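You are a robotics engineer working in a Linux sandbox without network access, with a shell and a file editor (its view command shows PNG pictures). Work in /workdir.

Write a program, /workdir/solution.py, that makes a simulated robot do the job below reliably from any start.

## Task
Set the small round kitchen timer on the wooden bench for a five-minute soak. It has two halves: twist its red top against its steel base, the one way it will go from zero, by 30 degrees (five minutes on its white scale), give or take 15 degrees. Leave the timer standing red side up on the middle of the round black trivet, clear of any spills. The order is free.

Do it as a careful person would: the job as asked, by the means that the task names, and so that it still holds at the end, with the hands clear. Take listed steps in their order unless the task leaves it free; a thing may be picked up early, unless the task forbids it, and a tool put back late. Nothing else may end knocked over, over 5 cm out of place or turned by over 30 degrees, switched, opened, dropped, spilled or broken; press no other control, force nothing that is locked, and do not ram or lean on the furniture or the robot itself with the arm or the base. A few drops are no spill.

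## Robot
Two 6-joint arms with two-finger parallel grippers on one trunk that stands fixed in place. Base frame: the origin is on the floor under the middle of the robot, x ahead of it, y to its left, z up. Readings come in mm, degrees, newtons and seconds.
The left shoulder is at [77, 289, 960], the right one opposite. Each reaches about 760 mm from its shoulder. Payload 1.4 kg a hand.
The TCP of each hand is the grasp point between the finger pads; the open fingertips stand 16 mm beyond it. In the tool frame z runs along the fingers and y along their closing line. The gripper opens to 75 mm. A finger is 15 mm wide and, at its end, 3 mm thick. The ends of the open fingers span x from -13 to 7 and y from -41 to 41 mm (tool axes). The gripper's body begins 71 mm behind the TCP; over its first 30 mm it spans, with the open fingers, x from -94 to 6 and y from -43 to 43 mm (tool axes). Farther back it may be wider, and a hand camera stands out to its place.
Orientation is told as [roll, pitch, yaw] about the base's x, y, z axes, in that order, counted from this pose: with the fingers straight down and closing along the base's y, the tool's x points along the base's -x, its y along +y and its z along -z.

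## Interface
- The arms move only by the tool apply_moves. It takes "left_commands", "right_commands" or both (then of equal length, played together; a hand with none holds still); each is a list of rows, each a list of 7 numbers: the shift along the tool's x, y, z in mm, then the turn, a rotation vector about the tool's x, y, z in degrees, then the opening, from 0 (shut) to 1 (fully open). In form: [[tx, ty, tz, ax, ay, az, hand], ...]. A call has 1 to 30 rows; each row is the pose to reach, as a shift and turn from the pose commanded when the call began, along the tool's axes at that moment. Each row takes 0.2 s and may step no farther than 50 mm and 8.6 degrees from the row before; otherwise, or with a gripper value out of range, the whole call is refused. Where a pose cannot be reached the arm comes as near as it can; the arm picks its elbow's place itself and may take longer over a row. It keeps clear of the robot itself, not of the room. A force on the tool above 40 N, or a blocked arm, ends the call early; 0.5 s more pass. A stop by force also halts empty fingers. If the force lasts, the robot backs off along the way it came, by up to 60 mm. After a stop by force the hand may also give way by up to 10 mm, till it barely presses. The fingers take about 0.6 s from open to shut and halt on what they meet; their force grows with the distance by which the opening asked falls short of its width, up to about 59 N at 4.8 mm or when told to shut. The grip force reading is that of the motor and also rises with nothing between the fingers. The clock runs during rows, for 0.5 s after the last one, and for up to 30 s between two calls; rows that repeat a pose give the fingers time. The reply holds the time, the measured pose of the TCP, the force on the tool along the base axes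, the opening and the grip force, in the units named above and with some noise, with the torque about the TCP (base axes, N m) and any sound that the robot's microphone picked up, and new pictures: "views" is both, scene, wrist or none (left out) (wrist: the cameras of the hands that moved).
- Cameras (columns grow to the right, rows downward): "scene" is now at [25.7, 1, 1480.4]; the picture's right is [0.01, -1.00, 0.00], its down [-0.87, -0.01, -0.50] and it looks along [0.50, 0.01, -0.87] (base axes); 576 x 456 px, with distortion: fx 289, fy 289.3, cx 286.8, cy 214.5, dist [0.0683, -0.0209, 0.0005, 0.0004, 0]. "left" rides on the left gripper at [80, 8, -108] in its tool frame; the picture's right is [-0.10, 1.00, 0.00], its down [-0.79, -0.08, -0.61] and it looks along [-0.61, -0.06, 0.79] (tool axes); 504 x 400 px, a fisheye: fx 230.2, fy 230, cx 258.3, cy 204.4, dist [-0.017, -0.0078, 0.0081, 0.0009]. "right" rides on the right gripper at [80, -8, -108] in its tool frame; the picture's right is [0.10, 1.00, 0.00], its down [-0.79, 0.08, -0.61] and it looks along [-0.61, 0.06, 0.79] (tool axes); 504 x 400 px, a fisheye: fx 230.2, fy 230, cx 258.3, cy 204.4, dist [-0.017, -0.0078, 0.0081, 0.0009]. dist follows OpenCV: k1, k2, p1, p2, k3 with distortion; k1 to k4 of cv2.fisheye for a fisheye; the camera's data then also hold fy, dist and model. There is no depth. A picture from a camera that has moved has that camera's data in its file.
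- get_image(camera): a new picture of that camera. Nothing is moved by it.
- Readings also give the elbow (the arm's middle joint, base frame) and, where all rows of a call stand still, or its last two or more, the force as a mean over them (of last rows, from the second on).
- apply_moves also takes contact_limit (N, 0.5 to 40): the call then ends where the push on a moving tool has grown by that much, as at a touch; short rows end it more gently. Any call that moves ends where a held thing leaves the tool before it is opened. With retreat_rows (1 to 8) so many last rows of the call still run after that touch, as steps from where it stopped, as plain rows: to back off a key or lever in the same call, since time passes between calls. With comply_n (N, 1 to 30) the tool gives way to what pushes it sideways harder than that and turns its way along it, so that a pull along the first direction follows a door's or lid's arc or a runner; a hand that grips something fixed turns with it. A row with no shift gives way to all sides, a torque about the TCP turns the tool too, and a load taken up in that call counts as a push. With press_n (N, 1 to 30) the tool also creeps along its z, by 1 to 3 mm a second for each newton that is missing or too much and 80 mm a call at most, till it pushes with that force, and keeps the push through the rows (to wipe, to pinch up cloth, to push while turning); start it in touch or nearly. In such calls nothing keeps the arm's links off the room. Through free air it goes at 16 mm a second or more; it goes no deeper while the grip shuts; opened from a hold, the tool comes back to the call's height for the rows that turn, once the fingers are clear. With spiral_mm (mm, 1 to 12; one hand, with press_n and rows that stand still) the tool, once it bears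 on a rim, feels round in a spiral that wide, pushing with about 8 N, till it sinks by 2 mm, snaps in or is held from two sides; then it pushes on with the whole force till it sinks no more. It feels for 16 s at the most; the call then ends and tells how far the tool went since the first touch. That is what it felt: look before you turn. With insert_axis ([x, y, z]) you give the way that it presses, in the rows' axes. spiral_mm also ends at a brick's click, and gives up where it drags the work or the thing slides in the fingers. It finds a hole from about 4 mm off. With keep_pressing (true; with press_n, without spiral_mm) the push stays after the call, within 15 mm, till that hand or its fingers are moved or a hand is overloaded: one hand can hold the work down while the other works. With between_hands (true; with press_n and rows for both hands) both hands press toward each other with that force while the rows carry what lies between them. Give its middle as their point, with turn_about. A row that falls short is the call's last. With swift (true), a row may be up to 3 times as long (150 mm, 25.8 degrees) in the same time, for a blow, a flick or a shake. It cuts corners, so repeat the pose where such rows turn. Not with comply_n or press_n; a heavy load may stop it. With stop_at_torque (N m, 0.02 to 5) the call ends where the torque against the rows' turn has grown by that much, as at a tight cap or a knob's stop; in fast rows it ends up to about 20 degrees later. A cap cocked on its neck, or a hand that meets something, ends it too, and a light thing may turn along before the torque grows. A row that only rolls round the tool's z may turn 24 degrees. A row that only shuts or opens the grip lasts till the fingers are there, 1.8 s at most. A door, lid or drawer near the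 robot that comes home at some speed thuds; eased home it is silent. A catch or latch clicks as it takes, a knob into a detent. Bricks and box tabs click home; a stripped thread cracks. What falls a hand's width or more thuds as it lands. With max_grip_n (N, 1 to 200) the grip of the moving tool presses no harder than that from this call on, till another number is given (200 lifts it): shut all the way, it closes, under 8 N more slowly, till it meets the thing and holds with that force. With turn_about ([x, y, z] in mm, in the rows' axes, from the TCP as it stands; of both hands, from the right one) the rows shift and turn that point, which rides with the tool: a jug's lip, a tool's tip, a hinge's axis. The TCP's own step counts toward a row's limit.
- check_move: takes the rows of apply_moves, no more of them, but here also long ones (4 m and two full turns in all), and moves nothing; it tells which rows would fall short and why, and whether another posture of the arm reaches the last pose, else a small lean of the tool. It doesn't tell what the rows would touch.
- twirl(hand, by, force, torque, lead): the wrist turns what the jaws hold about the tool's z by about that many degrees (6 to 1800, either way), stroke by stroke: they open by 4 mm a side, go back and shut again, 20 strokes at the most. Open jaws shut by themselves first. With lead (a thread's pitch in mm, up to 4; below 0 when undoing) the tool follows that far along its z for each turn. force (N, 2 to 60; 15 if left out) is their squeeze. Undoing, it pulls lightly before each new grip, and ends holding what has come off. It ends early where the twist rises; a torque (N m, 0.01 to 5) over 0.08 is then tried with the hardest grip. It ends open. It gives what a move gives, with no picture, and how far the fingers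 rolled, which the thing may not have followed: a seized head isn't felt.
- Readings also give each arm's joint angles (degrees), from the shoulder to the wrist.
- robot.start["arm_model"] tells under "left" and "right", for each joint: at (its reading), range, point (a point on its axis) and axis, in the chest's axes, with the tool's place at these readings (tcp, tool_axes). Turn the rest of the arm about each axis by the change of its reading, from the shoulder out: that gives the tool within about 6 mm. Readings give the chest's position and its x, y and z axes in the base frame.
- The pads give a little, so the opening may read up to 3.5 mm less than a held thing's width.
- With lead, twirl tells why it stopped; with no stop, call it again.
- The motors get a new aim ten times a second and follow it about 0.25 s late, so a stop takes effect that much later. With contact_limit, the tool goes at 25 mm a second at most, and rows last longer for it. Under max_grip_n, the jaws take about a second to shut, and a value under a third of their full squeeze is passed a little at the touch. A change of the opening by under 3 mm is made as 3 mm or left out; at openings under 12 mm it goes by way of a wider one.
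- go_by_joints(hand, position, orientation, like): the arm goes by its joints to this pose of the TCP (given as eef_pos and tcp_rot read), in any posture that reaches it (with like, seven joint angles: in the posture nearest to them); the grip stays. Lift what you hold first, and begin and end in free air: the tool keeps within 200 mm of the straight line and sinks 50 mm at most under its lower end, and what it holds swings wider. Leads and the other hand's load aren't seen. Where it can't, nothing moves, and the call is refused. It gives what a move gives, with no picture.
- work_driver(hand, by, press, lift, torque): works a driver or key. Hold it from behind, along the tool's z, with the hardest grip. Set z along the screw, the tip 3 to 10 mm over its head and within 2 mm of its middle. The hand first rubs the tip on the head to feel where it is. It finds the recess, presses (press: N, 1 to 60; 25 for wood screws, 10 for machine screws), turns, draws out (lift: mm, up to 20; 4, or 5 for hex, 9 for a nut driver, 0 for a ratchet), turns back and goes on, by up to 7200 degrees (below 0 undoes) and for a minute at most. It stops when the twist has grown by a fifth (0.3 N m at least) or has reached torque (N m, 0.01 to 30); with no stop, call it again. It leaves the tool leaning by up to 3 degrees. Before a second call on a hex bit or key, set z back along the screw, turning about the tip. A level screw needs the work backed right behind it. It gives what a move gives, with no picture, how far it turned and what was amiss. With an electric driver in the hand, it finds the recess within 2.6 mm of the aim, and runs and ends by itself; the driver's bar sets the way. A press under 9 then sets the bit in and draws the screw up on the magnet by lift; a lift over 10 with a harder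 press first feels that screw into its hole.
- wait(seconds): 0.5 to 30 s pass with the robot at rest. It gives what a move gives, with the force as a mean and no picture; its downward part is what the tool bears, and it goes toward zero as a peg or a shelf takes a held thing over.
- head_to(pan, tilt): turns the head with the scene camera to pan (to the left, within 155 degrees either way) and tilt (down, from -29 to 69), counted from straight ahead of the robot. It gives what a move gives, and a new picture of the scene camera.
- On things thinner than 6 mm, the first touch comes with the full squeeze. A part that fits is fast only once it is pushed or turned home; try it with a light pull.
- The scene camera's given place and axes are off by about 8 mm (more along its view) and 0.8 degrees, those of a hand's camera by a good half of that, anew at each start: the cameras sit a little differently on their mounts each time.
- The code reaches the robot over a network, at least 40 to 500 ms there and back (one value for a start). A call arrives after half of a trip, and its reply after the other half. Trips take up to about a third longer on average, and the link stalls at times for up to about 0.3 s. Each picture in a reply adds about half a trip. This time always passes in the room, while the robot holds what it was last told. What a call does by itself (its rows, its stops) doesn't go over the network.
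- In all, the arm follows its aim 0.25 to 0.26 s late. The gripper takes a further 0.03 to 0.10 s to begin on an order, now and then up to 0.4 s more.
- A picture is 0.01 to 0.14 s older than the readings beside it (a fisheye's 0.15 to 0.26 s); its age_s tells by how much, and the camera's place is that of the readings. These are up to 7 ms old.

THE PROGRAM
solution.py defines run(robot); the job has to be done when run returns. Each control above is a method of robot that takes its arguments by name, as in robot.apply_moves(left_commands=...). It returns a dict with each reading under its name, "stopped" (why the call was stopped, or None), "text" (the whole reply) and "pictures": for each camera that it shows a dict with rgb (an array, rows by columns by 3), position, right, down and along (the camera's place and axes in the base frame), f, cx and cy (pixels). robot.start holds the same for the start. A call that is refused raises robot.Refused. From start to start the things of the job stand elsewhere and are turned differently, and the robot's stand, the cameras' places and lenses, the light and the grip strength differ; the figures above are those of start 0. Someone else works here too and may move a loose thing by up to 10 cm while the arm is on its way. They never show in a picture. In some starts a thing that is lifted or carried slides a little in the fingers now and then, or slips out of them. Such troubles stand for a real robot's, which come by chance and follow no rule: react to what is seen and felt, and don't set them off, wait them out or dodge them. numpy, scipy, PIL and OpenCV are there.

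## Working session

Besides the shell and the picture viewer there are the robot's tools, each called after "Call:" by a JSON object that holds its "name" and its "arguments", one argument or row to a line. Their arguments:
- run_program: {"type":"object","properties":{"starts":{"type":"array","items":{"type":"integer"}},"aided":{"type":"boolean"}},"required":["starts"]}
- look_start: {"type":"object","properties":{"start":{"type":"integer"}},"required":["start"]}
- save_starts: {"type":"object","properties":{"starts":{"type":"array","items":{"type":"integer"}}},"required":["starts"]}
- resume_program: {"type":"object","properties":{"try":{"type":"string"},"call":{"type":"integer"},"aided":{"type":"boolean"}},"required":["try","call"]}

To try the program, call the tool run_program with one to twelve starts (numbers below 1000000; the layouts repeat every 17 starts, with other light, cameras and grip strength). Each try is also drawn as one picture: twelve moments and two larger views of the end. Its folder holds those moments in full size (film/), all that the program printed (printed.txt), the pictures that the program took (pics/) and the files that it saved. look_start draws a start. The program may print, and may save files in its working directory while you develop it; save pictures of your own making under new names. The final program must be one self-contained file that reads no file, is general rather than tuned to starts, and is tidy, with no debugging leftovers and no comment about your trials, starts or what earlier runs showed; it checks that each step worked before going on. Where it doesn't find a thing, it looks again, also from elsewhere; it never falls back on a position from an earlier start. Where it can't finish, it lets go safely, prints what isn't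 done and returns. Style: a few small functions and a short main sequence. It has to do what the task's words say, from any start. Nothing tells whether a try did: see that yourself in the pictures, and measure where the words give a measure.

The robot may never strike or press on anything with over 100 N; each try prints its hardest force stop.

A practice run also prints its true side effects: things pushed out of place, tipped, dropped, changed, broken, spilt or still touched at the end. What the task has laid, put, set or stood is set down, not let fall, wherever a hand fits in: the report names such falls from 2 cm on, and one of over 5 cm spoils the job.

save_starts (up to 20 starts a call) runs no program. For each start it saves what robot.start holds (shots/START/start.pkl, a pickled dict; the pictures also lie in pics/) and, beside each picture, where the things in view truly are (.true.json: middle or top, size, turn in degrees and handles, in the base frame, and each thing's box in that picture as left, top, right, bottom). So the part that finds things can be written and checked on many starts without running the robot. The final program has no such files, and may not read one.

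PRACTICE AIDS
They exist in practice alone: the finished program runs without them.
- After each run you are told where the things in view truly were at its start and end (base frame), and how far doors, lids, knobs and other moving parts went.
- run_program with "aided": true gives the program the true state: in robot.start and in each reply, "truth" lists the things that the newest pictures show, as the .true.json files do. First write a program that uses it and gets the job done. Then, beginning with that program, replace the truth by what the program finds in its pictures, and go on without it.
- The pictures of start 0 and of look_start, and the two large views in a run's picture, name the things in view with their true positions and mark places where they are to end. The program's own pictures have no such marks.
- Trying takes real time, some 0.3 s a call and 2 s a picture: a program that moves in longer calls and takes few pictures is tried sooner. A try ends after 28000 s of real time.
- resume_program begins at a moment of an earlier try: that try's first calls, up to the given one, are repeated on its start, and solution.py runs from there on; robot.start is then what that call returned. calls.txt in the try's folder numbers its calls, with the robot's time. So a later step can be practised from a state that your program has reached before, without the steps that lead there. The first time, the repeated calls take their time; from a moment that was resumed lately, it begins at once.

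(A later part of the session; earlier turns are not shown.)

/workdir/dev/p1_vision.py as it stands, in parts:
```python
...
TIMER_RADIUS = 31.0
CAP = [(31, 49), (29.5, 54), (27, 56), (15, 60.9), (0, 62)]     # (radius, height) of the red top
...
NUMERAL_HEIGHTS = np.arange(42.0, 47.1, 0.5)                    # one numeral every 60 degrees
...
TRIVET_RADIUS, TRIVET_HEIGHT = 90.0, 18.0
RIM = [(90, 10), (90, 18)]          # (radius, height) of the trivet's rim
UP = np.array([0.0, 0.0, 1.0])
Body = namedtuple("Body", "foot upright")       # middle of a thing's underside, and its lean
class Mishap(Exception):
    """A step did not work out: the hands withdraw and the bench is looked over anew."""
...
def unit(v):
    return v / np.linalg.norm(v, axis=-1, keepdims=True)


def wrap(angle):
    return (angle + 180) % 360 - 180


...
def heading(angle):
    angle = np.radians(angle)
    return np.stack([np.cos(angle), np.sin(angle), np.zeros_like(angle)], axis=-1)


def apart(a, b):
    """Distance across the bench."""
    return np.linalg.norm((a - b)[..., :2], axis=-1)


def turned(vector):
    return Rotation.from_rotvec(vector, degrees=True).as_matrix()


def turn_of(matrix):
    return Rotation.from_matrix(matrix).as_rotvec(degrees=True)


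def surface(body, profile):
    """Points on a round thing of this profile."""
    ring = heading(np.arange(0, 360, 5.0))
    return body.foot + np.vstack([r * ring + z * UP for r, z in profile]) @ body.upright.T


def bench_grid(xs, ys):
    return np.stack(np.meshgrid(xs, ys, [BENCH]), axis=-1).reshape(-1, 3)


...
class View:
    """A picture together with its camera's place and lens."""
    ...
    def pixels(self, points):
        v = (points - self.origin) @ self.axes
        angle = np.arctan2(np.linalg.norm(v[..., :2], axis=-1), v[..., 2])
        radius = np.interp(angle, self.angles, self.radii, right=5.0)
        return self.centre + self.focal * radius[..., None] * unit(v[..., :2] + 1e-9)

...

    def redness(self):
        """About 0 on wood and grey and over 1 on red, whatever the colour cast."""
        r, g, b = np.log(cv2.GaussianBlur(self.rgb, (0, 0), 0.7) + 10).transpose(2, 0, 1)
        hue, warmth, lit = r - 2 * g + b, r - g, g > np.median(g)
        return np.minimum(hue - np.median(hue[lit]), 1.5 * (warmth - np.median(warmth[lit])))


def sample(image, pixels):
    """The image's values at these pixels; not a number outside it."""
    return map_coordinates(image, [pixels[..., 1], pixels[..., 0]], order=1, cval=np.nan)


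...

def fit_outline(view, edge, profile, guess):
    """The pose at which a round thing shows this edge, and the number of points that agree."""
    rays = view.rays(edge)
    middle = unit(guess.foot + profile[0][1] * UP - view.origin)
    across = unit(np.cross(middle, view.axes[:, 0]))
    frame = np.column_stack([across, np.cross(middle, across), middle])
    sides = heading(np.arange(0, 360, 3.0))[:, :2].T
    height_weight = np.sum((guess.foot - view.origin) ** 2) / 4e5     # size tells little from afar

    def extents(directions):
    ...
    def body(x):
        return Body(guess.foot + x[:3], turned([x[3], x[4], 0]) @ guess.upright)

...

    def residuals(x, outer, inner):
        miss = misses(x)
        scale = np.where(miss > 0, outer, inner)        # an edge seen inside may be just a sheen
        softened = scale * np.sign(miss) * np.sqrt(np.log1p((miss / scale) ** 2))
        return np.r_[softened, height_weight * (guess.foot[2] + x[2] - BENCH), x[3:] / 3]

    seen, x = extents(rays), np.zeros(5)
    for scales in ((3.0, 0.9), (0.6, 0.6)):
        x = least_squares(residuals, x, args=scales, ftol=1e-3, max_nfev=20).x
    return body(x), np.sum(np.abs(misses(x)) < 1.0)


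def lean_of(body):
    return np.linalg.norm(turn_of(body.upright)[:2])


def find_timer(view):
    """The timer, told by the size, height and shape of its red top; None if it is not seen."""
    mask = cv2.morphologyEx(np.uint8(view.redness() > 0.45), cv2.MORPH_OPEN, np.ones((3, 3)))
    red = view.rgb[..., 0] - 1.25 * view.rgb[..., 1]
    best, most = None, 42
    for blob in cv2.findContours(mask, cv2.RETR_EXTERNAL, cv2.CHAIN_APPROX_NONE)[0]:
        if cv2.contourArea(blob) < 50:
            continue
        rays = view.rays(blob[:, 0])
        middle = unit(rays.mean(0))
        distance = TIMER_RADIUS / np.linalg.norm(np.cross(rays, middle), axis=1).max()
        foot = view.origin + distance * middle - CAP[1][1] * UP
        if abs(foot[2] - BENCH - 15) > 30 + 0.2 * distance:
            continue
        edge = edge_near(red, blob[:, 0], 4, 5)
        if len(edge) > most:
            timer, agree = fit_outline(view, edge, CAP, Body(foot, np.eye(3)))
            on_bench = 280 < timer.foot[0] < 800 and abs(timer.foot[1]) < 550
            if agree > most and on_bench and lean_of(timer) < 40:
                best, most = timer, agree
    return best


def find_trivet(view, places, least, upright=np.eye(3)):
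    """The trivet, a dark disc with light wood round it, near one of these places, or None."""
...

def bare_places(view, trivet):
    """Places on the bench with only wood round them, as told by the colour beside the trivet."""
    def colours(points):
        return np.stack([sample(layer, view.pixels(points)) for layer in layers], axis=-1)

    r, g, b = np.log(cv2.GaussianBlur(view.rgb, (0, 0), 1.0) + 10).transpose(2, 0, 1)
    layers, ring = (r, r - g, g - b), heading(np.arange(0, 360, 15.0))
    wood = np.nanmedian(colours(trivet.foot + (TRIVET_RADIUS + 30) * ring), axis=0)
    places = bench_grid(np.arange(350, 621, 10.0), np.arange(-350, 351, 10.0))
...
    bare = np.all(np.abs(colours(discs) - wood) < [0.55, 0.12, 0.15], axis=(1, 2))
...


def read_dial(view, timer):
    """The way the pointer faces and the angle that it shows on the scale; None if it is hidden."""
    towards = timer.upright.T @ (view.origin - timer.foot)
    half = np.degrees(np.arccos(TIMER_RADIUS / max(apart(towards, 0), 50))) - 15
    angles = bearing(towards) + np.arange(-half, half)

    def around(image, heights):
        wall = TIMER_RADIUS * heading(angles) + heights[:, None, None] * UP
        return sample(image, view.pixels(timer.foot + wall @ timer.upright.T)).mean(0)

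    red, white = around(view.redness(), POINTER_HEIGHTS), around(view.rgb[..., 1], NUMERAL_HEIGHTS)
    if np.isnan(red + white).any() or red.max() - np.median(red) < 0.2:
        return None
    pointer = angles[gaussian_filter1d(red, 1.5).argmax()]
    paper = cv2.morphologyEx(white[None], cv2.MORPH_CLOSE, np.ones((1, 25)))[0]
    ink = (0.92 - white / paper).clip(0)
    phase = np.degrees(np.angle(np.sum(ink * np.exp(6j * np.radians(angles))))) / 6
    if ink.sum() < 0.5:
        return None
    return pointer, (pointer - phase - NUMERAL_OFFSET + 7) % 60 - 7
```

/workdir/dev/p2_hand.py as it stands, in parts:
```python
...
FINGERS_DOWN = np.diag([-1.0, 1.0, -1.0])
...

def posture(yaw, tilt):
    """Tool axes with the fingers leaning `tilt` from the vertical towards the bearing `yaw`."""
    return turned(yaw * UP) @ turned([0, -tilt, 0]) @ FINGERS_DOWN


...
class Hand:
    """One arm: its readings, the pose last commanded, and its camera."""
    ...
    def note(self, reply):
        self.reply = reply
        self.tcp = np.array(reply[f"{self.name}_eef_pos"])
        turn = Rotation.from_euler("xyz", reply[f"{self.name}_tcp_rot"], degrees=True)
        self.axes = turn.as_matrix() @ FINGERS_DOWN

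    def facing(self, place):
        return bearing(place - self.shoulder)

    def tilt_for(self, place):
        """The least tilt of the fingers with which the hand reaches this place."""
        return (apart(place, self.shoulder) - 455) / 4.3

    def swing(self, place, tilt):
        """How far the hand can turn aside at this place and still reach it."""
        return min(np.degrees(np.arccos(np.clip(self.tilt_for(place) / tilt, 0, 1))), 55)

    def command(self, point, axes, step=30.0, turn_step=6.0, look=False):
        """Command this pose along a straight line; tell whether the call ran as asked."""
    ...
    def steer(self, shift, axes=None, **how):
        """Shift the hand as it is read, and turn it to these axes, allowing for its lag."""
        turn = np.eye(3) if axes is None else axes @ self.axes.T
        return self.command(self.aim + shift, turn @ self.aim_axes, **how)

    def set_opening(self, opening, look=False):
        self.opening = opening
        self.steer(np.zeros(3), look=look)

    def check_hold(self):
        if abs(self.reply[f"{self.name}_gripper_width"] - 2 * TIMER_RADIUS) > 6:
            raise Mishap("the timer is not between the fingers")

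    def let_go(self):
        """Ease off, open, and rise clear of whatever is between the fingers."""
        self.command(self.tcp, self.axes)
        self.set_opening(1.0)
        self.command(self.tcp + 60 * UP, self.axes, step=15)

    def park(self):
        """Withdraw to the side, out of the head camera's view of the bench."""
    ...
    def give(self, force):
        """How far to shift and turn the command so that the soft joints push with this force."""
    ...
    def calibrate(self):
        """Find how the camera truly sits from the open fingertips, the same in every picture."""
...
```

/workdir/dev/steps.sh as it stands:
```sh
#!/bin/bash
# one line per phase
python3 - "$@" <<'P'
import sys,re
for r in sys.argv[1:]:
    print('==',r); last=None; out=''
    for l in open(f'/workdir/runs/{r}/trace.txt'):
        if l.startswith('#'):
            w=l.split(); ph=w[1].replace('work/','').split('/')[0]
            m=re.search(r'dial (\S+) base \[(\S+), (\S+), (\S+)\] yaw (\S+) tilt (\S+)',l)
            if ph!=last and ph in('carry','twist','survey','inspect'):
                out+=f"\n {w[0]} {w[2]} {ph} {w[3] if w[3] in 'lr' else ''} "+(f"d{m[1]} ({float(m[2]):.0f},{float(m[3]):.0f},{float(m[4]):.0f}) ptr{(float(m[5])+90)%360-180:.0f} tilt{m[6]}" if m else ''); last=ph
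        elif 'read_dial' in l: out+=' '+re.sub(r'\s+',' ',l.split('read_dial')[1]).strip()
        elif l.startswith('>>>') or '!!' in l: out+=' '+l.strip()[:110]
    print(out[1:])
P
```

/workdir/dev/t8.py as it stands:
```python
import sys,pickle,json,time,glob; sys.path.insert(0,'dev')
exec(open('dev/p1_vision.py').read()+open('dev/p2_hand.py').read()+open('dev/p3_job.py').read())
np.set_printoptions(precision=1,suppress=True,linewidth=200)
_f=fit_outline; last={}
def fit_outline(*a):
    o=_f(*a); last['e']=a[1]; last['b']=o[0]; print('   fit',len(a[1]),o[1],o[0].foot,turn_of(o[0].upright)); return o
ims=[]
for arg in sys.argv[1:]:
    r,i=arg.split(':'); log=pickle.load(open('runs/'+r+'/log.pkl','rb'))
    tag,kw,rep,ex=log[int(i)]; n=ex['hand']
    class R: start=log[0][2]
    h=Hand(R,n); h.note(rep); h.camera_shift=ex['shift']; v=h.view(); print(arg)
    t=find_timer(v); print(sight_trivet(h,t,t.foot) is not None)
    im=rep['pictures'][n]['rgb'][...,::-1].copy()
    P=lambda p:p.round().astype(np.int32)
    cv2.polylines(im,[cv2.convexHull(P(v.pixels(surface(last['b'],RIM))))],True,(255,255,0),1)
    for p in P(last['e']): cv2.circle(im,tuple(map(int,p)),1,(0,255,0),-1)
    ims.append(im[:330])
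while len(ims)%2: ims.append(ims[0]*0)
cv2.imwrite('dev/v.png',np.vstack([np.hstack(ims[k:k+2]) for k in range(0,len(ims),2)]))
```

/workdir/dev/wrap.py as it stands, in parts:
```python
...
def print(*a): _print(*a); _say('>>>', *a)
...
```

```bash
cd /workdir; python3 - <<'E'
s=open('dev/p1_vision.py').read()
s=s.replace("NUMERAL_OFFSET = 1.5                # a numeral stands this far beside its own tick\n","").replace("pointer - phase - NUMERAL_OFFSET + 7","pointer - phase + 7")
s=s.replace('''def fit_outline(view, edge, profile, guess):
    """The pose at which a round thing shows this edge, and the number of points that agree."""''','''def fit_outline(view, edge, profile, guess, glossy=False):
    """The pose at which a round thing shows this edge, and the number of points that agree.

    On a glossy thing, an edge inside the outline may be just that of a sheen and counts less.
    """''')
s=s.replace("        # an edge seen inside may be just a sheen","").replace("((3.0, 0.9), (0.6, 0.6))","((3.0, 0.9 if glossy else 3.0), (0.6, 0.6))").replace("CAP, Body(foot, np.eye(3)))","CAP, Body(foot, np.eye(3)), glossy=True)")
s=s.replace('''    def redness(self):''','''    def blank_out(self, points):
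        """Make the part of the picture that these points span count as unknown."""
        cv2.fillConvexPoly(self.rgb, cv2.convexHull(np.int32(self.pixels(points))), [np.nan] * 3)

    def redness(self):''')
s=s.replace("lean_of(timer) < 40","lean_of(timer) < 45")
open('dev/p1_vision.py','w').write(s)
s=open('dev/p2_hand.py').read()
s=s.replace('''        return min(np.degrees(np.arccos(np.clip(self.tilt_for(place) / tilt, 0, 1))), 55)''','''        share = np.clip((self.tilt_for(place) + 3) / tilt, 0, 1)
        return min(np.degrees(np.arccos(share)), 58)''')
s=s.replace('''def posture(yaw, tilt):
    """Tool axes with the fingers leaning `tilt` from the vertical towards the bearing `yaw`."""
    return turned(yaw * UP) @ turned([0, -tilt, 0]) @ FINGERS_DOWN''','''def posture(yaw, tilt, axis=UP):
    """Tool axes with the fingers leaning `tilt` towards the bearing `yaw`, closing across `axis`."""
    roll = -np.degrees(np.arctan2(axis @ heading(yaw + 90), axis[2]))
    return turned(yaw * UP) @ turned([roll, 0, 0]) @ turned([0, -tilt, 0]) @ FINGERS_DOWN''')
open('dev/p2_hand.py','w').write(s)
E
cat > dev/p3_job.py <<'E'


# ---------------------------------------------------------------- handling the timer

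GRIP = 54.0                     # height of the grasp point over the timer's foot
HOVER = 45.0                    # height of the open hand over the grasp point while it looks
CARRY = 35.0                    # height of the carried timer over the bench
PRESS = 17.0                    # newtons on the base that keep it from turning along
LEVEL = 13.0                    # a smaller lean of the timer may be just the hand's own
TWIST_TILT, EASY_TILT, MOST_TILT = 23.0, 33.0, 50.0


def along(timer, height):
    return timer.foot + height * timer.upright[:, 2]


def sight_timer(hand):
    hand.calibrate()
    timer = find_timer(hand.view())
    if timer is None:
        raise Mishap("the timer is not where it was seen")
    return timer


def sight_trivet(hand, timer, place):
    """The trivet in the hand's picture, even if it has been moved from this place; or None."""
    view, near = hand.view(), np.arange(-130, 131, 10.0)
    view.blank_out(surface(timer, [(TIMER_RADIUS, 0), *CAP]))
    level = timer.upright if lean_of(timer) < LEVEL else np.eye(3)
    return find_trivet(view, bench_grid(place[0] + near, place[1] + near), 30, level)


def hover(hand, timer, yaw, tilt, height=HOVER):
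    hand.command(along(timer, GRIP) + height * UP, posture(yaw, tilt, timer.upright[:, 2]), look=True)
    return sight_timer(hand)


def inspect(hand, place):
    """Look at the timer from close by, going round it till the pointer shows."""
    timer = Body(place, np.eye(3))
    views = [(0, 2 * HOVER)] * int(apart(hand.tcp, place) > 40) + [(side, HOVER) for side in (0, 1, -1)]
    for side, height in views:
        tilt = np.clip(hand.tilt_for(timer.foot) + 7, 30, MOST_TILT)
        yaw = hand.facing(timer.foot) + side * hand.swing(timer.foot, tilt)
        timer = hover(hand, timer, yaw, tilt, height)
        if height == HOVER:
            dial = read_dial(hand.view(), timer)
            if dial or lean_of(timer) > LEVEL:
                break
    return timer, *(dial or (None, None))


def grasp(hand, timer, yaw, tilt):
    """Steer the open fingers down round the red top by the camera, and shut them."""
    place = timer.foot
    timer = hover(hand, timer, yaw, tilt)
    if hand.camera_shift is None:
        raise Mishap("the fingertips cannot be made out")
    for attempt in range(12):
        if apart(timer.foot, place) > 30:
            raise Mishap("the timer has been moved")
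        miss = timer.upright.T @ (hand.tcp - timer.foot) - GRIP * UP
        aside, above = apart(miss, 0), miss[2]
        if aside < 4 + attempt / 4 and abs(above) < 2.5 + attempt / 6:
            hand.set_opening(0.0)
            hand.check_hold()
            return timer
        height = 35 if aside > 7 or attempt == 0 else 12 if above > 22 else 0
        axes = posture(yaw, tilt, timer.upright[:, 2]) if attempt == 0 else None
        hand.steer(along(timer, GRIP + height) - hand.tcp, axes, step=12, look=True)
        timer = sight_timer(hand)
    raise Mishap("the fingers do not get round the timer")


def twist(hand, timer, angle):
    """Turn the red top clockwise by this angle, pressing the base down so that it stays."""
    tilt = max(hand.tilt_for(timer.foot) + 3, 15)
    timer = grasp(hand, timer, hand.facing(timer.foot) + angle / 2, tilt)
    point, axes = hand.tcp, hand.axes
    twisted = turned(-angle * timer.upright[:, 2]) @ axes
    shift, bend = hand.give(-PRESS * UP)
    if hand.command(point + shift, bend @ axes, step=10):
        if hand.command(point + shift, bend @ twisted, turn_step=3):
            hand.command(point, twisted, step=10)
    hand.let_go()


def lift(hand, height):
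    for _ in range(4):
        if hand.tcp[2] < height - 3:
            hand.steer((height - hand.tcp[2]) * UP, step=10)
            hand.check_hold()


def travel(hand, point, axes):
    """Carry the timer in short legs, making up for the arm's sag after each."""
    start, start_axes, turn = hand.tcp, hand.axes, turn_of(axes @ hand.axes.T)
    legs = int(max(np.linalg.norm(point - start) / 70, np.linalg.norm(turn) / 35)) + 1
    for share in np.arange(1, legs + 1) / legs:
        hand.steer(start + share * (point - start) - hand.tcp, turned(share * turn) @ start_axes,
                   step=15, look=share == 1)
        hand.check_hold()


def set_down(hand, floor):
    """Lower the hand to about this height, the last part in small steps, till the timer is borne."""
    for _ in range(20):
        before = hand.tcp[2]
        step = np.clip(before - floor - 6, 5, 15)
        hand.steer(-step * UP, step=5)
        hand.check_hold()
        stuck, lag = before - hand.tcp[2] < 0.4 * step, hand.tcp[2] - hand.aim[2]
        if stuck and lag > (5 if hand.tcp[2] < floor + 8 else 25):
            break
    place = hand.tcp - GRIP * UP
    hand.let_go()
    return place


def centre_over(hand, place, tilt):
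    """Bring the held timer over the trivet's middle; the height to lower the hand to, or None."""
    for _ in range(5):
        timer = find_timer(hand.view())
        trivet = timer and sight_trivet(hand, timer, place)
        if not trivet or hand.tilt_for(trivet.foot) > tilt + 2:
            return None
        place, miss = trivet.foot, trivet.upright.T @ (timer.foot - trivet.foot)
        if apart(miss, 0) < 6:
            break
        travel(hand, hand.tcp - miss * [1, 1, 0], hand.axes)
    return hand.tcp[2] - miss[2] + TRIVET_HEIGHT


def carry(hand, timer, pointer, goal, reader, trivet):
    """Stand the timer at the goal, turned so that the reader's camera will see the pointer."""
    place = timer.foot
    tilt = np.clip(max(hand.tilt_for(place), hand.tilt_for(goal)) + 6, 27, MOST_TILT)
    turn = 180 if pointer is None else reader.facing(goal) + 180 - pointer
    turn = wrap(turn - hand.facing(goal) + hand.facing(place)) * (lean_of(timer) < LEVEL)
    first, last = (np.clip(turn / 2, -hand.swing(p, tilt), hand.swing(p, tilt)) for p in (place, goal))
    timer = grasp(hand, timer, hand.facing(place) - first, tilt)
    home, home_axes = hand.tcp, hand.axes
    floor = home[2] - TRIVET_HEIGHT * (apart(place, trivet) < TRIVET_RADIUS)
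    lift(hand, floor + CARRY)
    righting = turned(-0.6 * turn_of(timer.upright) * (lean_of(timer) > LEVEL))
    turning = turned((hand.facing(goal) + last - hand.facing(place) + first) * UP)
    travel(hand, np.r_[goal[:2], floor + CARRY], turning @ righting @ home_axes)
    level = centre_over(hand, goal, tilt) if goal is trivet else floor
    if level is None:
        travel(hand, np.r_[home[:2], floor + CARRY], home_axes)
        set_down(hand, home[2])
        raise Mishap("the trivet is not where it was seen")
    return set_down(hand, level)


# ---------------------------------------------------------------- the job

SETTING = 30.0                  # five minutes
SPARE = 5.0                     # the clockwork runs back a little before the job is over


def overviews(robot, hands):
    """Pictures of the whole bench, one after another from different places."""
    for pan, tilt in ((0, 58), (20, 48), (-20, 48)):
        yield View(robot.head_to(pan=pan, tilt=tilt)["pictures"]["scene"])
    for hand in hands:
        for y in (0.7 * hand.shoulder[1], 0):
            hand.command(np.array([350, y, 1000]), posture(0, 10), look=True)
            hand.calibrate()
            yield hand.view()
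        hand.park()


def survey(robot, hands):
    """Where the timer and the trivet are, and the bare places on the bench."""
    for hand in hands:
        hand.park()
    timer, trivet, bare = None, None, None
    for view in overviews(robot, hands):
        timer = timer or find_timer(view)
        if not trivet:
            trivet = find_trivet(view, bench_grid(np.arange(330, 760, 10.0), np.arange(-450, 451, 10.0)), 55)
            bare = trivet and bare_places(view, trivet, timer)
        if timer and trivet:
            return timer.foot, trivet.foot, bare
    raise Mishap(f"the {'trivet' if timer else 'timer'} cannot be found")


def work_spot(bare, place, trivet, hands):
    """A bare place on the way to the trivet that these hands reach with ease."""
    if not len(bare):
        raise Mishap("there is no bare place on the bench")
    strain = sum((hand.tilt_for(bare) - 10).clip(0) ** 2 for hand in hands)
    return bare[np.argmin(apart(bare, place) + apart(bare, trivet) + strain)]


def stands_centred(hand, timer, place):
    trivet = apart(timer.foot, place) < 130 and sight_trivet(hand, timer, place)
    if not trivet:
        return False
    miss = trivet.upright.T @ (timer.foot - trivet.foot) - TRIVET_HEIGHT * UP
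    return np.linalg.norm(miss) < 15 and (trivet.upright.T @ timer.upright)[2, 2] > 0.98


def hand_for(hands, placer, place):
    """The hand that is to place the timer, if it reaches it with ease; else the nearer one."""
    if placer.tilt_for(place) < EASY_TILT:
        return placer
    return min(hands, key=lambda hand: hand.tilt_for(place) - 5 * (hand is placer))


def work(robot, hands, done):
    """Look at the timer and do what is due, till it is seen to be set and on the trivet."""
    place, trivet, bare = survey(robot, hands)
    able = [hand for hand in hands if max(hand.tilt_for(place), hand.tilt_for(trivet)) < EASY_TILT - 3]
    placer = min(able or hands, key=lambda hand: hand.tilt_for(trivet))
    for _ in range(12):
        hand = hand_for(hands, placer, place)
        hands[hand is hands[0]].park()
        timer, pointer, setting = inspect(hand, place)
        place, moved = timer.foot, apart(timer.foot, place) > 40
        done["placed"] = stands_centred(hand, timer, trivet)
        if pointer is not None:
            done["set"] = (-8 if done["placed"] else -4) < setting - SETTING < 10
            if all(done.values()):
                return
        level = lean_of(timer) < LEVEL
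        if moved:
            continue
        if level and hand is placer and pointer is not None and not done["set"] and hand.tilt_for(place) < TWIST_TILT:
            twist(hand, timer, SETTING + SPARE - setting)
        elif level and hand is placer and (done["set"] or hand.tilt_for(trivet) < TWIST_TILT - 4):
            place = carry(hand, timer, pointer, trivet, placer, trivet)
        else:
            place = carry(hand, timer, pointer, work_spot(bare, place, trivet, (hand, placer)), placer, trivet)
    raise Mishap("the steps do not lead to the end")


def run(robot):
    hands = [Hand(robot, name) for name in ("left", "right")]
    done = {"set": False, "placed": False}
    for _ in range(6):
        try:
            work(robot, hands, done)
            place, trivet, _ = survey(robot, hands)
            done["placed"] = apart(place, trivet) < 35
        except (Mishap, robot.Refused) as mishap:
            print("Trouble:", mishap)
            continue
        if all(done.values()):
            print("The timer is set to five minutes and stands on the middle of the trivet.")
            return
    for hand in hands:
        hand.park()
    print("Not done: the timer is not seen to be", " or ".join(step for step in done if not done[step]))
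E
cat > dev/reachmap.py <<'E'
import numpy as np
# best hand-over spots with the margins used: edge+55, trivet+158
lay=[(1,551,-78,380),(3,535,-89,380),(6,527,-54,380),(7,543,-64,380),(14,543,-51,380),(15,544,13,380),(8,544,-174,380),(13,553,-224,380)]
for i,kx,ky,e in lay:
    P=np.stack(np.meshgrid(np.arange(e+60,621,10.),np.arange(-350,351,10.)),-1).reshape(-1,2); P=P[np.hypot(*(P-[kx,ky]).T)>158]
    nl=(np.hypot(*(P-[60,300]).T)-455)/4.3; nr=(np.hypot(*(P-[60,-300]).T)-455)/4.3
    k=np.argmin((nl-10).clip(0)**2+(nr-10).clip(0)**2); print(i,P[k],nl[k].round(),nr[k].round(),'trivet need r',((np.hypot(kx-60,ky+300)-455)/4.3).round())
E
python3 dev/reachmap.py
```

```text
1 [440.  40.] 1.0 13.0 trivet need r 20.0
3 [440.  40.] 1.0 13.0 trivet need r 15.0
6 [440.  80.] -4.0 19.0 trivet need r 17.0
7 [440.  60.] -1.0 16.0 trivet need r 19.0
14 [440.  70.] -3.0 18.0 trivet need r 21.0
15 [ 440. -110.] 24.0 -7.0 trivet need r 28.0
8 [440. -20.] 10.0 4.0 trivet need r 10.0
13 [440. -20.] 10.0 4.0 trivet need r 10.0
```

```bash
cd /workdir; python3 - <<'E'
s=open('dev/p1_vision.py').read()
a=s.index("def bare_places"); b=s.index("def read_dial")
s=s[:a]+'''def bare_places(view, timer, trivet):
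    """Places on the bench with only wood round them, as told by the colour beside the trivet."""
    def colours(points):
        r, g, b = (np.log(sample(layer, view.pixels(points)) + 10) for layer in layers)
        return np.stack([r, r - g, g - b], axis=-1)

    layers, ring = cv2.split(cv2.GaussianBlur(view.rgb, (0, 0), 1.0)), heading(np.arange(0, 360, 15.0))
    wood = np.nanmedian(colours(trivet.foot + (TRIVET_RADIUS + 30) * ring), axis=0)
    places = bench_grid(np.arange(350, 621, 10.0), np.arange(-350, 351, 10.0))
    discs = places[:, None] + np.vstack([radius * ring for radius in (12, 25, 40, 55)])
    wooden = np.all(np.abs(colours(discs) - wood) < [0.55, 0.12, 0.15], axis=-1)
    passing = np.cross(unit(discs - view.origin), along(timer, 31) - view.origin)
    bare = np.all(wooden | (np.linalg.norm(passing, axis=-1) < 55), axis=1)
    return places[bare & (apart(places, trivet.foot) > TRIVET_RADIUS + 68)]


'''+s[b:]
s=s.replace('''def surface(body''','''def along(body, height):
    return body.foot + height * body.upright[:, 2]


def surface(body''')
open('dev/p1_vision.py','w').write(s)
s=open('dev/p3_job.py').read()
s=s.replace('''def along(timer, height):
    return timer.foot + height * timer.upright[:, 2]


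''','')
s=s.replace('''    timer, trivet, bare = None, None, None
''','''    timer, trivet = None, None
    bench = bench_grid(np.arange(330, 760, 10.0), np.arange(-450, 451, 10.0))
''').replace('''            trivet = find_trivet(view, bench_grid(np.arange(330, 760, 10.0), np.arange(-450, 451, 10.0)), 55)
            bare = trivet and bare_places(view, trivet, timer)
''','''            trivet, trivet_view = find_trivet(view, bench, 55), view
''').replace("return timer.foot, trivet.foot, bare","return timer.foot, trivet.foot, bare_places(trivet_view, timer, trivet)")
open('dev/p3_job.py','w').write(s)
E
cat > dev/drop.py <<'E'


# ======== development: let the timer fall near the trivet's rim once
_carry, _travel, _S = carry, travel, {'armed': False, 'done': False}
def carry(hand, timer, pointer, goal, reader, trivet):
    _S['armed'] = goal is trivet and not _S['done']; _S['trivet'] = trivet
    return _carry(hand, timer, pointer, goal, reader, trivet)
def travel(hand, point, axes):
    if not _S['armed']: return _travel(hand, point, axes)
    _S['armed'], _S['done'] = False, True
    rng = np.random.default_rng(int(abs(hand.robot.start['left_eef_pos'][0] * 1000 + hand.robot.start['right_eef_pos'][1] * 10)))
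    d = rng.uniform(DLO, DHI); way = unit((hand.tcp - point) * [1, 1, 0])
    _travel(hand, point + way * (d + 45), hand.axes)
    t = find_timer(hand.view()); k = sight_trivet(hand, t, _S['trivet']) if t else None
    if k: way = unit((t.foot - k.foot) * [1, 1, 0]); left = apart(t.foot, k.foot) - d
    else: left = 45
    n = 3; rows = [np.r_[hand.aim_axes.T @ (-way * left * (i + 1) / n), 0, 0, 0, float(i + 1 >= n)].tolist() for i in range(n + 1)]
    print('drop at', round(d))
    hand.note(hand.robot.apply_moves(**{hand.name + '_commands': rows}, views='none'))
    hand.aim = hand.aim - way * left * (n + 1) / n; hand.opening = 1.0
    raise Mishap('dropped on purpose')
DLO, DHI = 85, 118
E
cat > dev/build.sh <<'E'
#!/bin/bash
cd /workdir; cat dev/p1_vision.py dev/p2_hand.py dev/p3_job.py > solution.py
[ "$1" = drop ] && cat dev/drop.py >> solution.py
[ "$1" = final ] || cat dev/wrap.py >> solution.py
python3 -m py_compile solution.py && wc -l solution.py
E
dev/build.sh drop; python3 dev/t8.py 009_start7:57 009_start7:58 009_start3:86 009_start3:106 | grep -v "fit.*\[ *1[0-9][0-9][0-9]"
```

```text
709 solution.py
009_start7:57Traceback (most recent call last):
  File "/workdir/dev/t8.py", line 13, in <module>
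    t=find_timer(v); print(sight_trivet(h,t,t.foot) is not None)
  File "<string>", line 189, in find_timer
TypeError: fit_outline() got an unexpected keyword argument 'glossy'
```

Call:
{"name": "run_program", "arguments": {
  "starts": [0,4,10,13,14,15,16,11],
  "aided": true
}}

```text
start 0: the program ran to its end; ended at 109 s after 43 calls; force stops 0; side effects: timer tipped; picture: runs/010_start0/film.png
truly, at the start (base frame, mm): dial middle [380.0, 21.0, 788.0], turned to 0.0 degrees (shut 0.0, open 355.0); kitchen timer middle [380.0, 21.0, 757.0], turned 91.0 degrees; trivet top [484.0, -146.0, 758.0], turned -77.0 degrees; trivet middle [484.0, -146.0, 749.0], turned -77.0 degrees; measuring jug middle [730.0, 160.0, 812.0], turned -90.0 degrees
truly, at the end (base frame, mm): dial middle [336.0, -14.0, 771.0], turned to 0.0 degrees (shut 0.0, open 355.0); kitchen timer middle [360.0, -32.0, 771.0], turned 53.0 degrees; trivet top [484.0, -146.0, 758.0], turned -77.0 degrees; trivet middle [484.0, -146.0, 749.0], turned -77.0 degrees
truly, parts that move: dial turns from 0 (shut) to 355 (open) degrees: 0 at the start, 0 to 0.1 on the way, 0 at the end
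Trouble: the timer has been moved
drop at 98
Trouble: dropped on purpose
Trouble: the timer is not where it was seen
Trouble: the timer is not where it was seen
Trouble: the timer is not where it was seen
Trouble: the timer is not where it was seen
Not done: the timer is not seen to be set or placed

start 4: the program ran to its end; ended at 224 s after 143 calls; force stops 0; side effects: none; picture: runs/010_start4/film.png
truly, at the start (base frame, mm): dial middle [601.0, 188.0, 788.0], turned to 0.0 degrees (shut 0.0, open 355.0); kitchen timer middle [601.0, 188.0, 757.0], turned -166.0 degrees; trivet top [434.0, -11.0, 758.0], turned -98.0 degrees; trivet middle [434.0, -11.0, 749.0], turned -98.0 degrees; measuring jug middle [730.0, 260.0, 812.0], turned -90.0 degrees; ladle middle [790.0, -70.0, 784.0], turned -178.0 degrees; enamel bowl middle [730.0, 480.0, 773.0], turned 0.0 degrees; airlock middle [705.0, 84.0, 758.0], turned 90.0 degrees
truly, at the end (base frame, mm): dial middle [435.0, -8.0, 806.0], turned to 28.2 degrees (shut 0.0, open 355.0); kitchen timer middle [435.0, -8.0, 775.0], turned -53.0 degrees; trivet top [434.0, -11.0, 758.0], turned -98.0 degrees
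truly, parts that move: dial turns from 0 (shut) to 355 (open) degrees: 0 at the start, 0 to 33.7 on the way, 28.2 at the end
drop at 102
Trouble: dropped on purpose
Trouble: the timer is not between the fingers
The timer is set to five minutes and stands on the middle of the trivet.

start 10: the program ran to its end; ended at 144 s after 63 calls; force stops 0; side effects: timer tipped; picture: runs/010_start10/film.png
truly, at the start (base frame, mm): dial middle [424.0, 128.0, 788.0], turned to 0.0 degrees (shut 0.0, open 355.0); kitchen timer middle [424.0, 128.0, 757.0], turned -161.0 degrees; trivet top [443.0, -83.0, 758.0], turned -118.0 degrees; trivet middle [443.0, -83.0, 749.0], turned -118.0 degrees; measuring jug middle [730.0, 260.0, 812.0], turned -90.0 degrees; ladle middle [790.0, -70.0, 784.0], turned -178.0 degrees; airlock middle [705.0, 84.0, 758.0], turned 90.0 degrees
truly, at the end (base frame, mm): dial middle [384.0, 96.0, 771.0], turned to 0.2 degrees (shut 0.0, open 355.0); kitchen timer middle [392.0, 67.0, 771.0], turned -164.0 degrees; trivet top [443.0, -83.0, 758.0], turned -118.0 degrees; trivet middle [443.0, -83.0, 749.0], turned -118.0 degrees
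truly, parts that move: dial turns from 0 (shut) to 355 (open) degrees: 0 at the start, 0 to 0.2 on the way, 0.2 at the end
drop at 101
Trouble: dropped on purpose
Trouble: the timer cannot be found
Trouble: the timer cannot be found
Trouble: the timer cannot be found
Trouble: the timer cannot be found
Trouble: the timer cannot be found
Not done: the timer is not seen to be set or placed

start 13: the program ran to its end; ended at 90 s after 56 calls; force stops 0; side effects: none; picture: runs/010_start13/film.png
truly, at the start (base frame, mm): dial middle [558.0, -19.0, 788.0], turned to 0.0 degrees (shut 0.0, open 355.0); kitchen timer middle [558.0, -19.0, 757.0], turned -25.0 degrees; trivet top [553.0, -224.0, 758.0], turned -176.0 degrees; trivet middle [553.0, -224.0, 749.0], turned -176.0 degrees
truly, at the end (base frame, mm): dial middle [559.0, -227.0, 806.0], turned to 27.7 degrees (shut 0.0, open 355.0); kitchen timer middle [559.0, -227.0, 775.0], turned -82.0 degrees; trivet top [553.0, -224.0, 758.0], turned -176.0 degrees; trivet middle [553.0, -224.0, 749.0], turned -176.0 degrees
truly, parts that move: dial turns from 0 (shut) to 355 (open) degrees: 0 at the start, 0 to 31.5 on the way, 27.7 at the end
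drop at 112
Trouble: dropped on purpose
The timer is set to five minutes and stands on the middle of the trivet.

start 14: the program ran to its end; ended at 161 s after 90 calls; force stops 0; side effects: none; picture: runs/010_start14/film.png
truly, at the start (base frame, mm): dial middle [589.0, 265.0, 788.0], turned to 0.0 degrees (shut 0.0, open 355.0); kitchen timer middle [589.0, 265.0, 757.0], turned 105.0 degrees; trivet top [543.0, -51.0, 758.0], turned 22.0 degrees; trivet middle [543.0, -51.0, 749.0], turned 22.0 degrees
truly, at the end (base frame, mm): dial middle [550.0, -46.0, 806.0], turned to 27.3 degrees (shut 0.0, open 355.0); kitchen timer middle [550.0, -46.0, 775.0], turned -63.0 degrees; trivet top [543.0, -51.0, 758.0], turned 22.0 degrees
truly, parts that move: dial turns from 0 (shut) to 355 (open) degrees: 0 at the start, 0 to 33.7 on the way, 27.3 at the end; kitchen scale tare button slides from 0 (shut) to 2 (open) mm: -0 at the start, -0 to -0 on the way, -0 at the end
Trouble: the timer has been moved
drop at 113
Trouble: dropped on purpose
The timer is set to five minutes and stands on the middle of the trivet.

start 15: the program ran to its end; ended at 114 s after 63 calls; force stops 0; side effects: none; picture: runs/010_start15/film.png
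truly, at the start (base frame, mm): dial middle [532.0, 205.0, 788.0], turned to 0.0 degrees (shut 0.0, open 355.0); kitchen timer middle [532.0, 205.0, 757.0], turned -78.0 degrees; trivet top [544.0, 13.0, 758.0], turned -133.0 degrees; trivet middle [544.0, 13.0, 749.0], turned -133.0 degrees
truly, at the end (base frame, mm): dial middle [546.0, 11.0, 806.0], turned to 24.4 degrees (shut 0.0, open 355.0); kitchen timer middle [546.0, 11.0, 775.0], turned -122.0 degrees; trivet top [544.0, 13.0, 758.0], turned -133.0 degrees
truly, parts that move: dial turns from 0 (shut) to 355 (open) degrees: 0 at the start, 0 to 32.1 on the way, 24.4 at the end; kitchen scale tare button slides from 0 (shut) to 2 (open) mm: -0 at the start, -0 to -0 on the way, -0 at the end
Trouble: the timer is not between the fingers
drop at 110
Trouble: dropped on purpose
The timer is set to five minutes and stands on the middle of the trivet.

start 16: the program ran to its end; ended at 406 s after 239 calls; force stops 0; side effects: none; picture: runs/010_start16/film.png
truly, at the start (base frame, mm): dial middle [486.0, 108.0, 788.0], turned to 0.0 degrees (shut 0.0, open 355.0); kitchen timer middle [486.0, 108.0, 757.0], turned 129.0 degrees; trivet top [517.0, -138.0, 758.0], turned -160.0 degrees; trivet middle [517.0, -138.0, 749.0], turned -160.0 degrees
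truly, at the end (base frame, mm): dial middle [489.0, -4.0, 788.0], turned to 22.5 degrees (shut 0.0, open 355.0); kitchen timer middle [489.0, -4.0, 757.0], turned -10.0 degrees; trivet top [517.0, -138.0, 758.0], turned -160.0 degrees; trivet middle [517.0, -138.0, 749.0], turned -160.0 degrees
truly, parts that move: dial turns from 0 (shut) to 355 (open) degrees: 0 at the start, 0 to 32.9 on the way, 22.5 at the end
drop at 112
Trouble: dropped on purpose
Trouble: the trivet is not where it was seen
Trouble: the trivet is not where it was seen
Trouble: the trivet is not where it was seen
Trouble: the trivet is not where it was seen
Trouble: the trivet is not where it was seen
Not done: the timer is not seen to be placed

start 11: the program ran to its end; ended at 132 s after 61 calls; force stops 0; side effects: timer tipped; kitchen timer was let fall 3 cm into its place; picture: runs/010_start11/film.png
truly, at the start (base frame, mm): dial middle [623.0, 30.0, 788.0], turned to 0.0 degrees (shut 0.0, open 355.0); kitchen timer middle [623.0, 30.0, 757.0], turned -28.0 degrees; trivet top [498.0, -148.0, 758.0], turned -149.0 degrees; trivet middle [498.0, -148.0, 749.0], turned -149.0 degrees; ladle middle [840.0, -170.0, 784.0], turned -178.0 degrees; hydrometer middle [825.0, -68.0, 747.0], turned 90.0 degrees
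truly, at the end (base frame, mm): dial middle [549.0, 38.0, 771.0], turned to 0.5 degrees (shut 0.0, open 355.0); kitchen timer middle [547.0, 8.0, 771.0], turned -4.0 degrees; trivet top [498.0, -148.0, 758.0], turned -149.0 degrees; trivet middle [498.0, -148.0, 749.0], turned -149.0 degrees
truly, parts that move: dial turns from 0 (shut) to 355 (open) degrees: 0 at the start, 0 to 0.5 on the way, 0.5 at the end
drop at 112
Trouble: dropped on purpose
Trouble: the timer cannot be found
Trouble: the timer cannot be found
Trouble: the timer cannot be found
Trouble: the timer cannot be found
Trouble: the timer cannot be found
Not done: the timer is not seen to be set or placed
```

```bash
cd /workdir; sed -i 's/def fit_outline(\*a):/def fit_outline(*a,**k):/; s/o=_f(\*a)/o=_f(*a,**k)/' dev/t8.py dev/t4.py; dev/steps.sh 010_start{0,4,13,14,15,16} | cut -c1-170; grep -n "find_trivet None" -B2 runs/010_start16/trace.txt | grep "#" | cut -c1-150
```

```text
== 010_start0
 #1 t3.0 survey l d0.0 (380,21,757) ptr1 tilt0
 #4 t10.9 inspect r d0.0 (380,21,757) ptr1 tilt0 None None None
 #8 t25.9 carry r d0.0 (380,21,757) ptr1 tilt0 >>> Trouble: the timer has been moved
 #10 t28.5 survey r d-0.0 (392,-7,757) ptr-3 tilt0
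 #15 t40.5 inspect r d-0.0 (392,-7,757) ptr-3 tilt0 None None None
 #19 t55.6 carry r d-0.0 (392,-7,757) ptr-3 tilt0 >>> drop at 98 >>> Trouble: dropped on purpose
 #28 t68.6 survey r d0.0 (360,-32,771) ptr-37 tilt90
 #33 t80.5 inspect r d0.0 (360,-32,771) ptr-37 tilt90 >>> Trouble: the timer is not where it was seen
 #34 t83.8 survey r d0.0 (360,-32,771) ptr-37 tilt90
 #36 t89.0 inspect r d0.0 (360,-32,771) ptr-37 tilt90 >>> Trouble: the timer is not where it was seen
 #37 t92.3 survey r d0.0 (360,-32,771) ptr-37 tilt90
 #39 t97.4 inspect r d0.0 (360,-32,771) ptr-37 tilt90 >>> Trouble: the timer is not where it was seen
 #40 t100.8 survey r d0.0 (360,-32,771) ptr-37 tilt90
 #42 t105.9 inspect r d0.0 (360,-32,771) ptr-37 tilt90 >>> Trouble: the timer is not where it was seen >>> Not done: the timer is not seen to be set or placed
== 010_start4
 #1 t1.6 survey l d0.0 (601,188,757) ptr104 tilt0
 #4 t9.8 inspect l d0.0 (601,188,757) ptr104 tilt0 [104.1 -0.8] [103.7 -0.7]
 #8 t16.1 twist l d0.0 (572,137,757) ptr104 tilt0
 #19 t35.6 inspect l d32.8 (572,137,757) ptr103 tilt0 [101.5 30.5]
 #20 t37.8 carry l d32.6 (572,137,757) ptr103 tilt0 >>> drop at 102 >>> Trouble: dropped on purpose
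 #29 t50.0 survey l d31.1 (507,77,767) ptr99 tilt22
 #34 t60.3 inspect l d30.1 (507,77,767) ptr99 tilt22 [101.9 29.6]
 #36 t63.4 carry l d29.8 (507,77,766) ptr99 tilt22
 #54 t84.4 inspect l d29.9 (520,118,757) ptr107 tilt0 [106.8 28.8]
 #55 t86.4 carry l d29.7 (520,118,757) ptr107 tilt0 !! stopped in row 4 (left hand): the held thing left the tool; the commanded pose is now the measured one >>> Trouble:
 #64 t98.7 survey l d27.7 (467,24,775) ptr123 tilt0
 #69 t110.2 inspect r d26.5 (467,24,775) ptr123 tilt0 None None [122.3 24.9]
 #73 t121.7 twist r d25.4 (467,24,775) ptr123 tilt0
 #85 t139.4 inspect r d33.3 (467,24,775) ptr122 tilt0 None None [122.2 32.1]
 #88 t148.1 carry r d32.4 (467,24,775) ptr122 tilt0
 #110 t177.7 inspect r d16.7 (450,-4,775) ptr-161 tilt0 [-161.1 16.7]
 #111 t179.3 twist r d16.5 (450,-4,775) ptr-161 tilt0
 #123 t197.9 inspect r d31.3 (450,-2,775) ptr-162 tilt0 [-162.8 30.8]
 #124 t199.4 carry r d31.1 (450,-2,775) ptr-162 tilt0
 #141 t219.6 inspect r d28.7 (435,-8,775) ptr-143 tilt0 [-143.7 28.7]
 #142 t223.3 survey r d28.3 (435,-8,775) ptr-143 tilt0 >>> The timer is set to five minutes and stands on the middle of the trivet.
== 010_start13
 #1 t2.4 survey l d0.0 (558,-19,757) ptr-115 tilt0
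 #4 t10.5 inspect r d0.0 (558,-19,757) ptr-115 tilt0 [-114.5 1.6]
 #6 t13.8 carry r d0.0 (558,-19,757) ptr-115 tilt0 >>> drop at 112 >>> Trouble: dropped on purpose
 #15 t25.9 survey r d0.1 (535,-75,757) ptr-117 tilt0
 #20 t36.3 inspect r d0.1 (535,-75,757) ptr-117 tilt0 [-116.2 1.7]
 #22 t39.5 twist r d0.1 (535,-75,757) ptr-117 tilt0
 #35 t60.6 inspect r d30.9 (535,-74,757) ptr-118 tilt0 [-117.5 32.9]
 #36 t62.4 carry r d30.7 (535,-74,757) ptr-118 tilt0
 #54 t85.7 inspect r d28.1 (559,-227,775) ptr-172 tilt0 [-172.2 28.5]
 #55 t88.8 survey r d27.8 (559,-227,775) ptr-172 tilt0 >>> The timer is set to five minutes and stands on the middle of the trivet.
== 010_start14
 #1 t1.4 survey l d0.0 (589,265,757) ptr15 tilt0
 #4 t9.3 inspect l d0.0 (589,265,757) ptr15 tilt0 None None None
 #8 t22.2 carry l d0.0 (589,265,757) ptr15 tilt0 >>> Trouble: the timer has been moved
 #11 t25.8 survey l d0.0 (532,187,757) ptr11 tilt0
 #16 t35.6 inspect l d0.0 (532,187,757) ptr11 tilt0 None None None
 #20 t50.1 carry l d0.0 (532,187,757) ptr11 tilt0
 #42 t85.1 inspect r d-0.0 (460,62,757) ptr-121 tilt0 [-124. 0.7]
 #44 t88.4 twist r d-0.0 (460,62,757) ptr-121 tilt0
 #55 t107.3 inspect r d33.0 (460,62,757) ptr-122 tilt0 [-124.7 32.9]
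 #56 t108.8 carry r d32.8 (460,62,757) ptr-122 tilt0 >>> drop at 113 >>> Trouble: dropped on purpose
 #65 t123.4 survey r d31.1 (459,39,757) ptr-123 tilt0
 #67 t128.9 inspect r d30.5 (459,39,757) ptr-123 tilt0 [-125.2 30.6]
 #69 t131.8 carry r d30.2 (459,39,757) ptr-123 tilt0
 #88 t155.8 inspect r d27.8 (550,-46,775) ptr-153 tilt0 [-156.2 27.5]
 #89 t159.5 survey r d27.4 (550,-46,775) ptr-153 tilt0 >>> The timer is set to five minutes and stands on the middle of the trivet.
== 010_start15
 #1 t2.3 survey l d0.0 (532,205,757) ptr-168 tilt0
 #4 t10.9 inspect l d0.0 (532,205,757) ptr-168 tilt0 [192.2 1.7]
 #6 t14.7 twist l d0.0 (532,205,757) ptr-168 tilt0
 #17 t34.6 inspect l d31.4 (532,205,757) ptr-169 tilt0 [192. 32.5]
 #18 t36.2 carry l d31.3 (532,205,757) ptr-169 tilt0 >>> Trouble: the timer is not between the fingers
 #24 t45.0 survey l d31.4 (519,208,757) ptr-174 tilt0 !! stopped in row 1 (left hand): the held thing left the tool; the commanded pose is now the measured one
 #29 t55.3 inspect l d30.4 (519,208,757) ptr-174 tilt0 [185.8 31.2]
 #31 t58.5 carry l d30.0 (519,208,757) ptr-174 tilt0 >>> drop at 110 >>> Trouble: dropped on purpose
 #40 t74.7 survey l d28.4 (509,147,757) ptr-171 tilt0
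 #42 t79.6 inspect l d27.9 (509,147,757) ptr-171 tilt0 [189.2 29.5]
 #44 t83.1 carry l d27.5 (509,147,757) ptr-171 tilt0
 #61 t108.4 inspect l d24.9 (546,11,775) ptr148 tilt0 [147.5 25. ]
 #62 t112.5 survey l d24.5 (546,11,775) ptr148 tilt0 >>> The timer is set to five minutes and stands on the middle of the trivet.
== 010_start16
 #1 t2.0 survey l d0.0 (486,108,757) ptr39 tilt0
 #4 t10.4 inspect l d0.0 (486,108,757) ptr39 tilt0 None None [38.5 -0.7]
 #8 t25.8 carry l d0.0 (486,108,757) ptr39 tilt0
 #31 t64.2 inspect r d0.8 (471,19,757) ptr-86 tilt0 [-86.2 1.9]
 #33 t67.8 twist r d0.8 (471,19,757) ptr-86 tilt0
 #44 t88.1 inspect r d32.3 (469,20,757) ptr-87 tilt0 [-86.1 34.3]
 #45 t90.3 carry r d32.1 (469,20,757) ptr-87 tilt0 >>> drop at 112 >>> Trouble: dropped on purpose
 #54 t103.7 survey r d30.7 (482,-23,765) ptr-90 tilt19
 #59 t115.1 inspect r d29.6 (482,-23,765) ptr-90 tilt19 [-89.5 32.5]
 #61 t118.3 carry r d29.3 (482,-23,765) ptr-90 tilt19
 #81 t145.3 inspect r d26.6 (469,-7,757) ptr-88 tilt0 [-88.2 27.9]
 #82 t147.5 carry r d26.4 (469,-7,757) ptr-88 tilt0 >>> Trouble: the trivet is not where it was seen
 #104 t183.0 survey r d22.9 (475,-6,757) ptr-90 tilt0
 #106 t188.6 inspect r d22.3 (475,-6,757) ptr-90 tilt0 [-90.1 23.6]
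 #108 t191.9 twist r d22.0 (475,-6,757) ptr-90 tilt0
 #119 t210.2 inspect r d31.5 (475,-5,757) ptr-91 tilt0 [-90.5 32.9]
 #120 t212.3 carry r d31.3 (475,-5,757) ptr-91 tilt0 >>> Trouble: the trivet is not where it was seen
 #141 t246.6 survey r d27.8 (479,-4,757) ptr-93 tilt0
 #143 t252.1 inspect r d27.2 (479,-4,757) ptr-93 tilt0 [-91.8 29.2]
 #145 t255.9 carry r d26.8 (479,-4,757) ptr-93 tilt0 >>> Trouble: the trivet is not where it was seen
 #167 t287.8 survey r d23.7 (484,-4,757) ptr-95 tilt0
 #172 t299.4 inspect r d22.5 (484,-4,757) ptr-95 tilt0 [-94.9 23.8]
 #174 t303.1 twist r d22.2 (484,-4,757) ptr-95 tilt0
 #185 t321.6 inspect r d31.1 (483,-2,757) ptr-96 tilt0 [-95.2 32.9]
 #186 t323.8 carry r d30.9 (483,-2,757) ptr-96 tilt0 >>> Trouble: the trivet is not where it was seen
 #207 t354.0 survey r d27.7 (486,-2,757) ptr-98 tilt0
 #212 t365.7 inspect r d26.5 (486,-2,757) ptr-98 tilt0 [-97.8 27.9]
 #214 t369.2 carry r d26.1 (486,-2,757) ptr-98 tilt0 >>> Trouble: the trivet is not where it was seen >>> Not done: the timer is not seen to be placed
78-#52 carry/carry/travel/travel t101.1 r p[470.9   0.2 839. ] r[  1.3 -24.5  66.1] lag[ -3.1  -3.3 -15.1] F[ 5.6  3.9 -2.4] w60.5   dial 31.0 base [4
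139-#91 carry/carry/travel/travel t162.4 r p[ 536.9 -140.8  844.5] r[ -0.3 -28.3  -8.6] lag[-6.7  0.7 -3.6] F[-5.9 -1.7 -1.4] w60.8   dial 25.0 base [
195-#129 carry/carry/travel/travel t227.3 r p[ 537.5 -139.8  843.4] r[  0.  -28.1  -8. ] lag[-5.5  2.  -4.8] F[-7.1 -2.7 -2.2] w60.5   dial 29.8 base 
232-#154 carry/carry/travel/travel t270.5 r p[ 538.2 -140.6  847.1] r[  0.2 -28.1  -7.7] lag[-5.4  1.8 -3.9] F[-5.2 -3.1 -0.6] w60.8   dial 25.4 base 
291-#195 carry/carry/travel/travel t338.2 r p[ 535.2 -141.5  841.5] r[  0.  -27.7  -6.2] lag[-7.3  0.5 -8.9] F[-3.  -1.3 -2.7] w60.5   dial 29.6 base 
331-#223 carry/carry/travel/travel t383.7 r p[ 535.7 -143.8  838. ] r[ -0.2 -27.1  -4.3] lag[ -7.9  -0.8 -13. ] F[-2.7 -0.8 -2.5] w60.8   dial 24.7 ba
```

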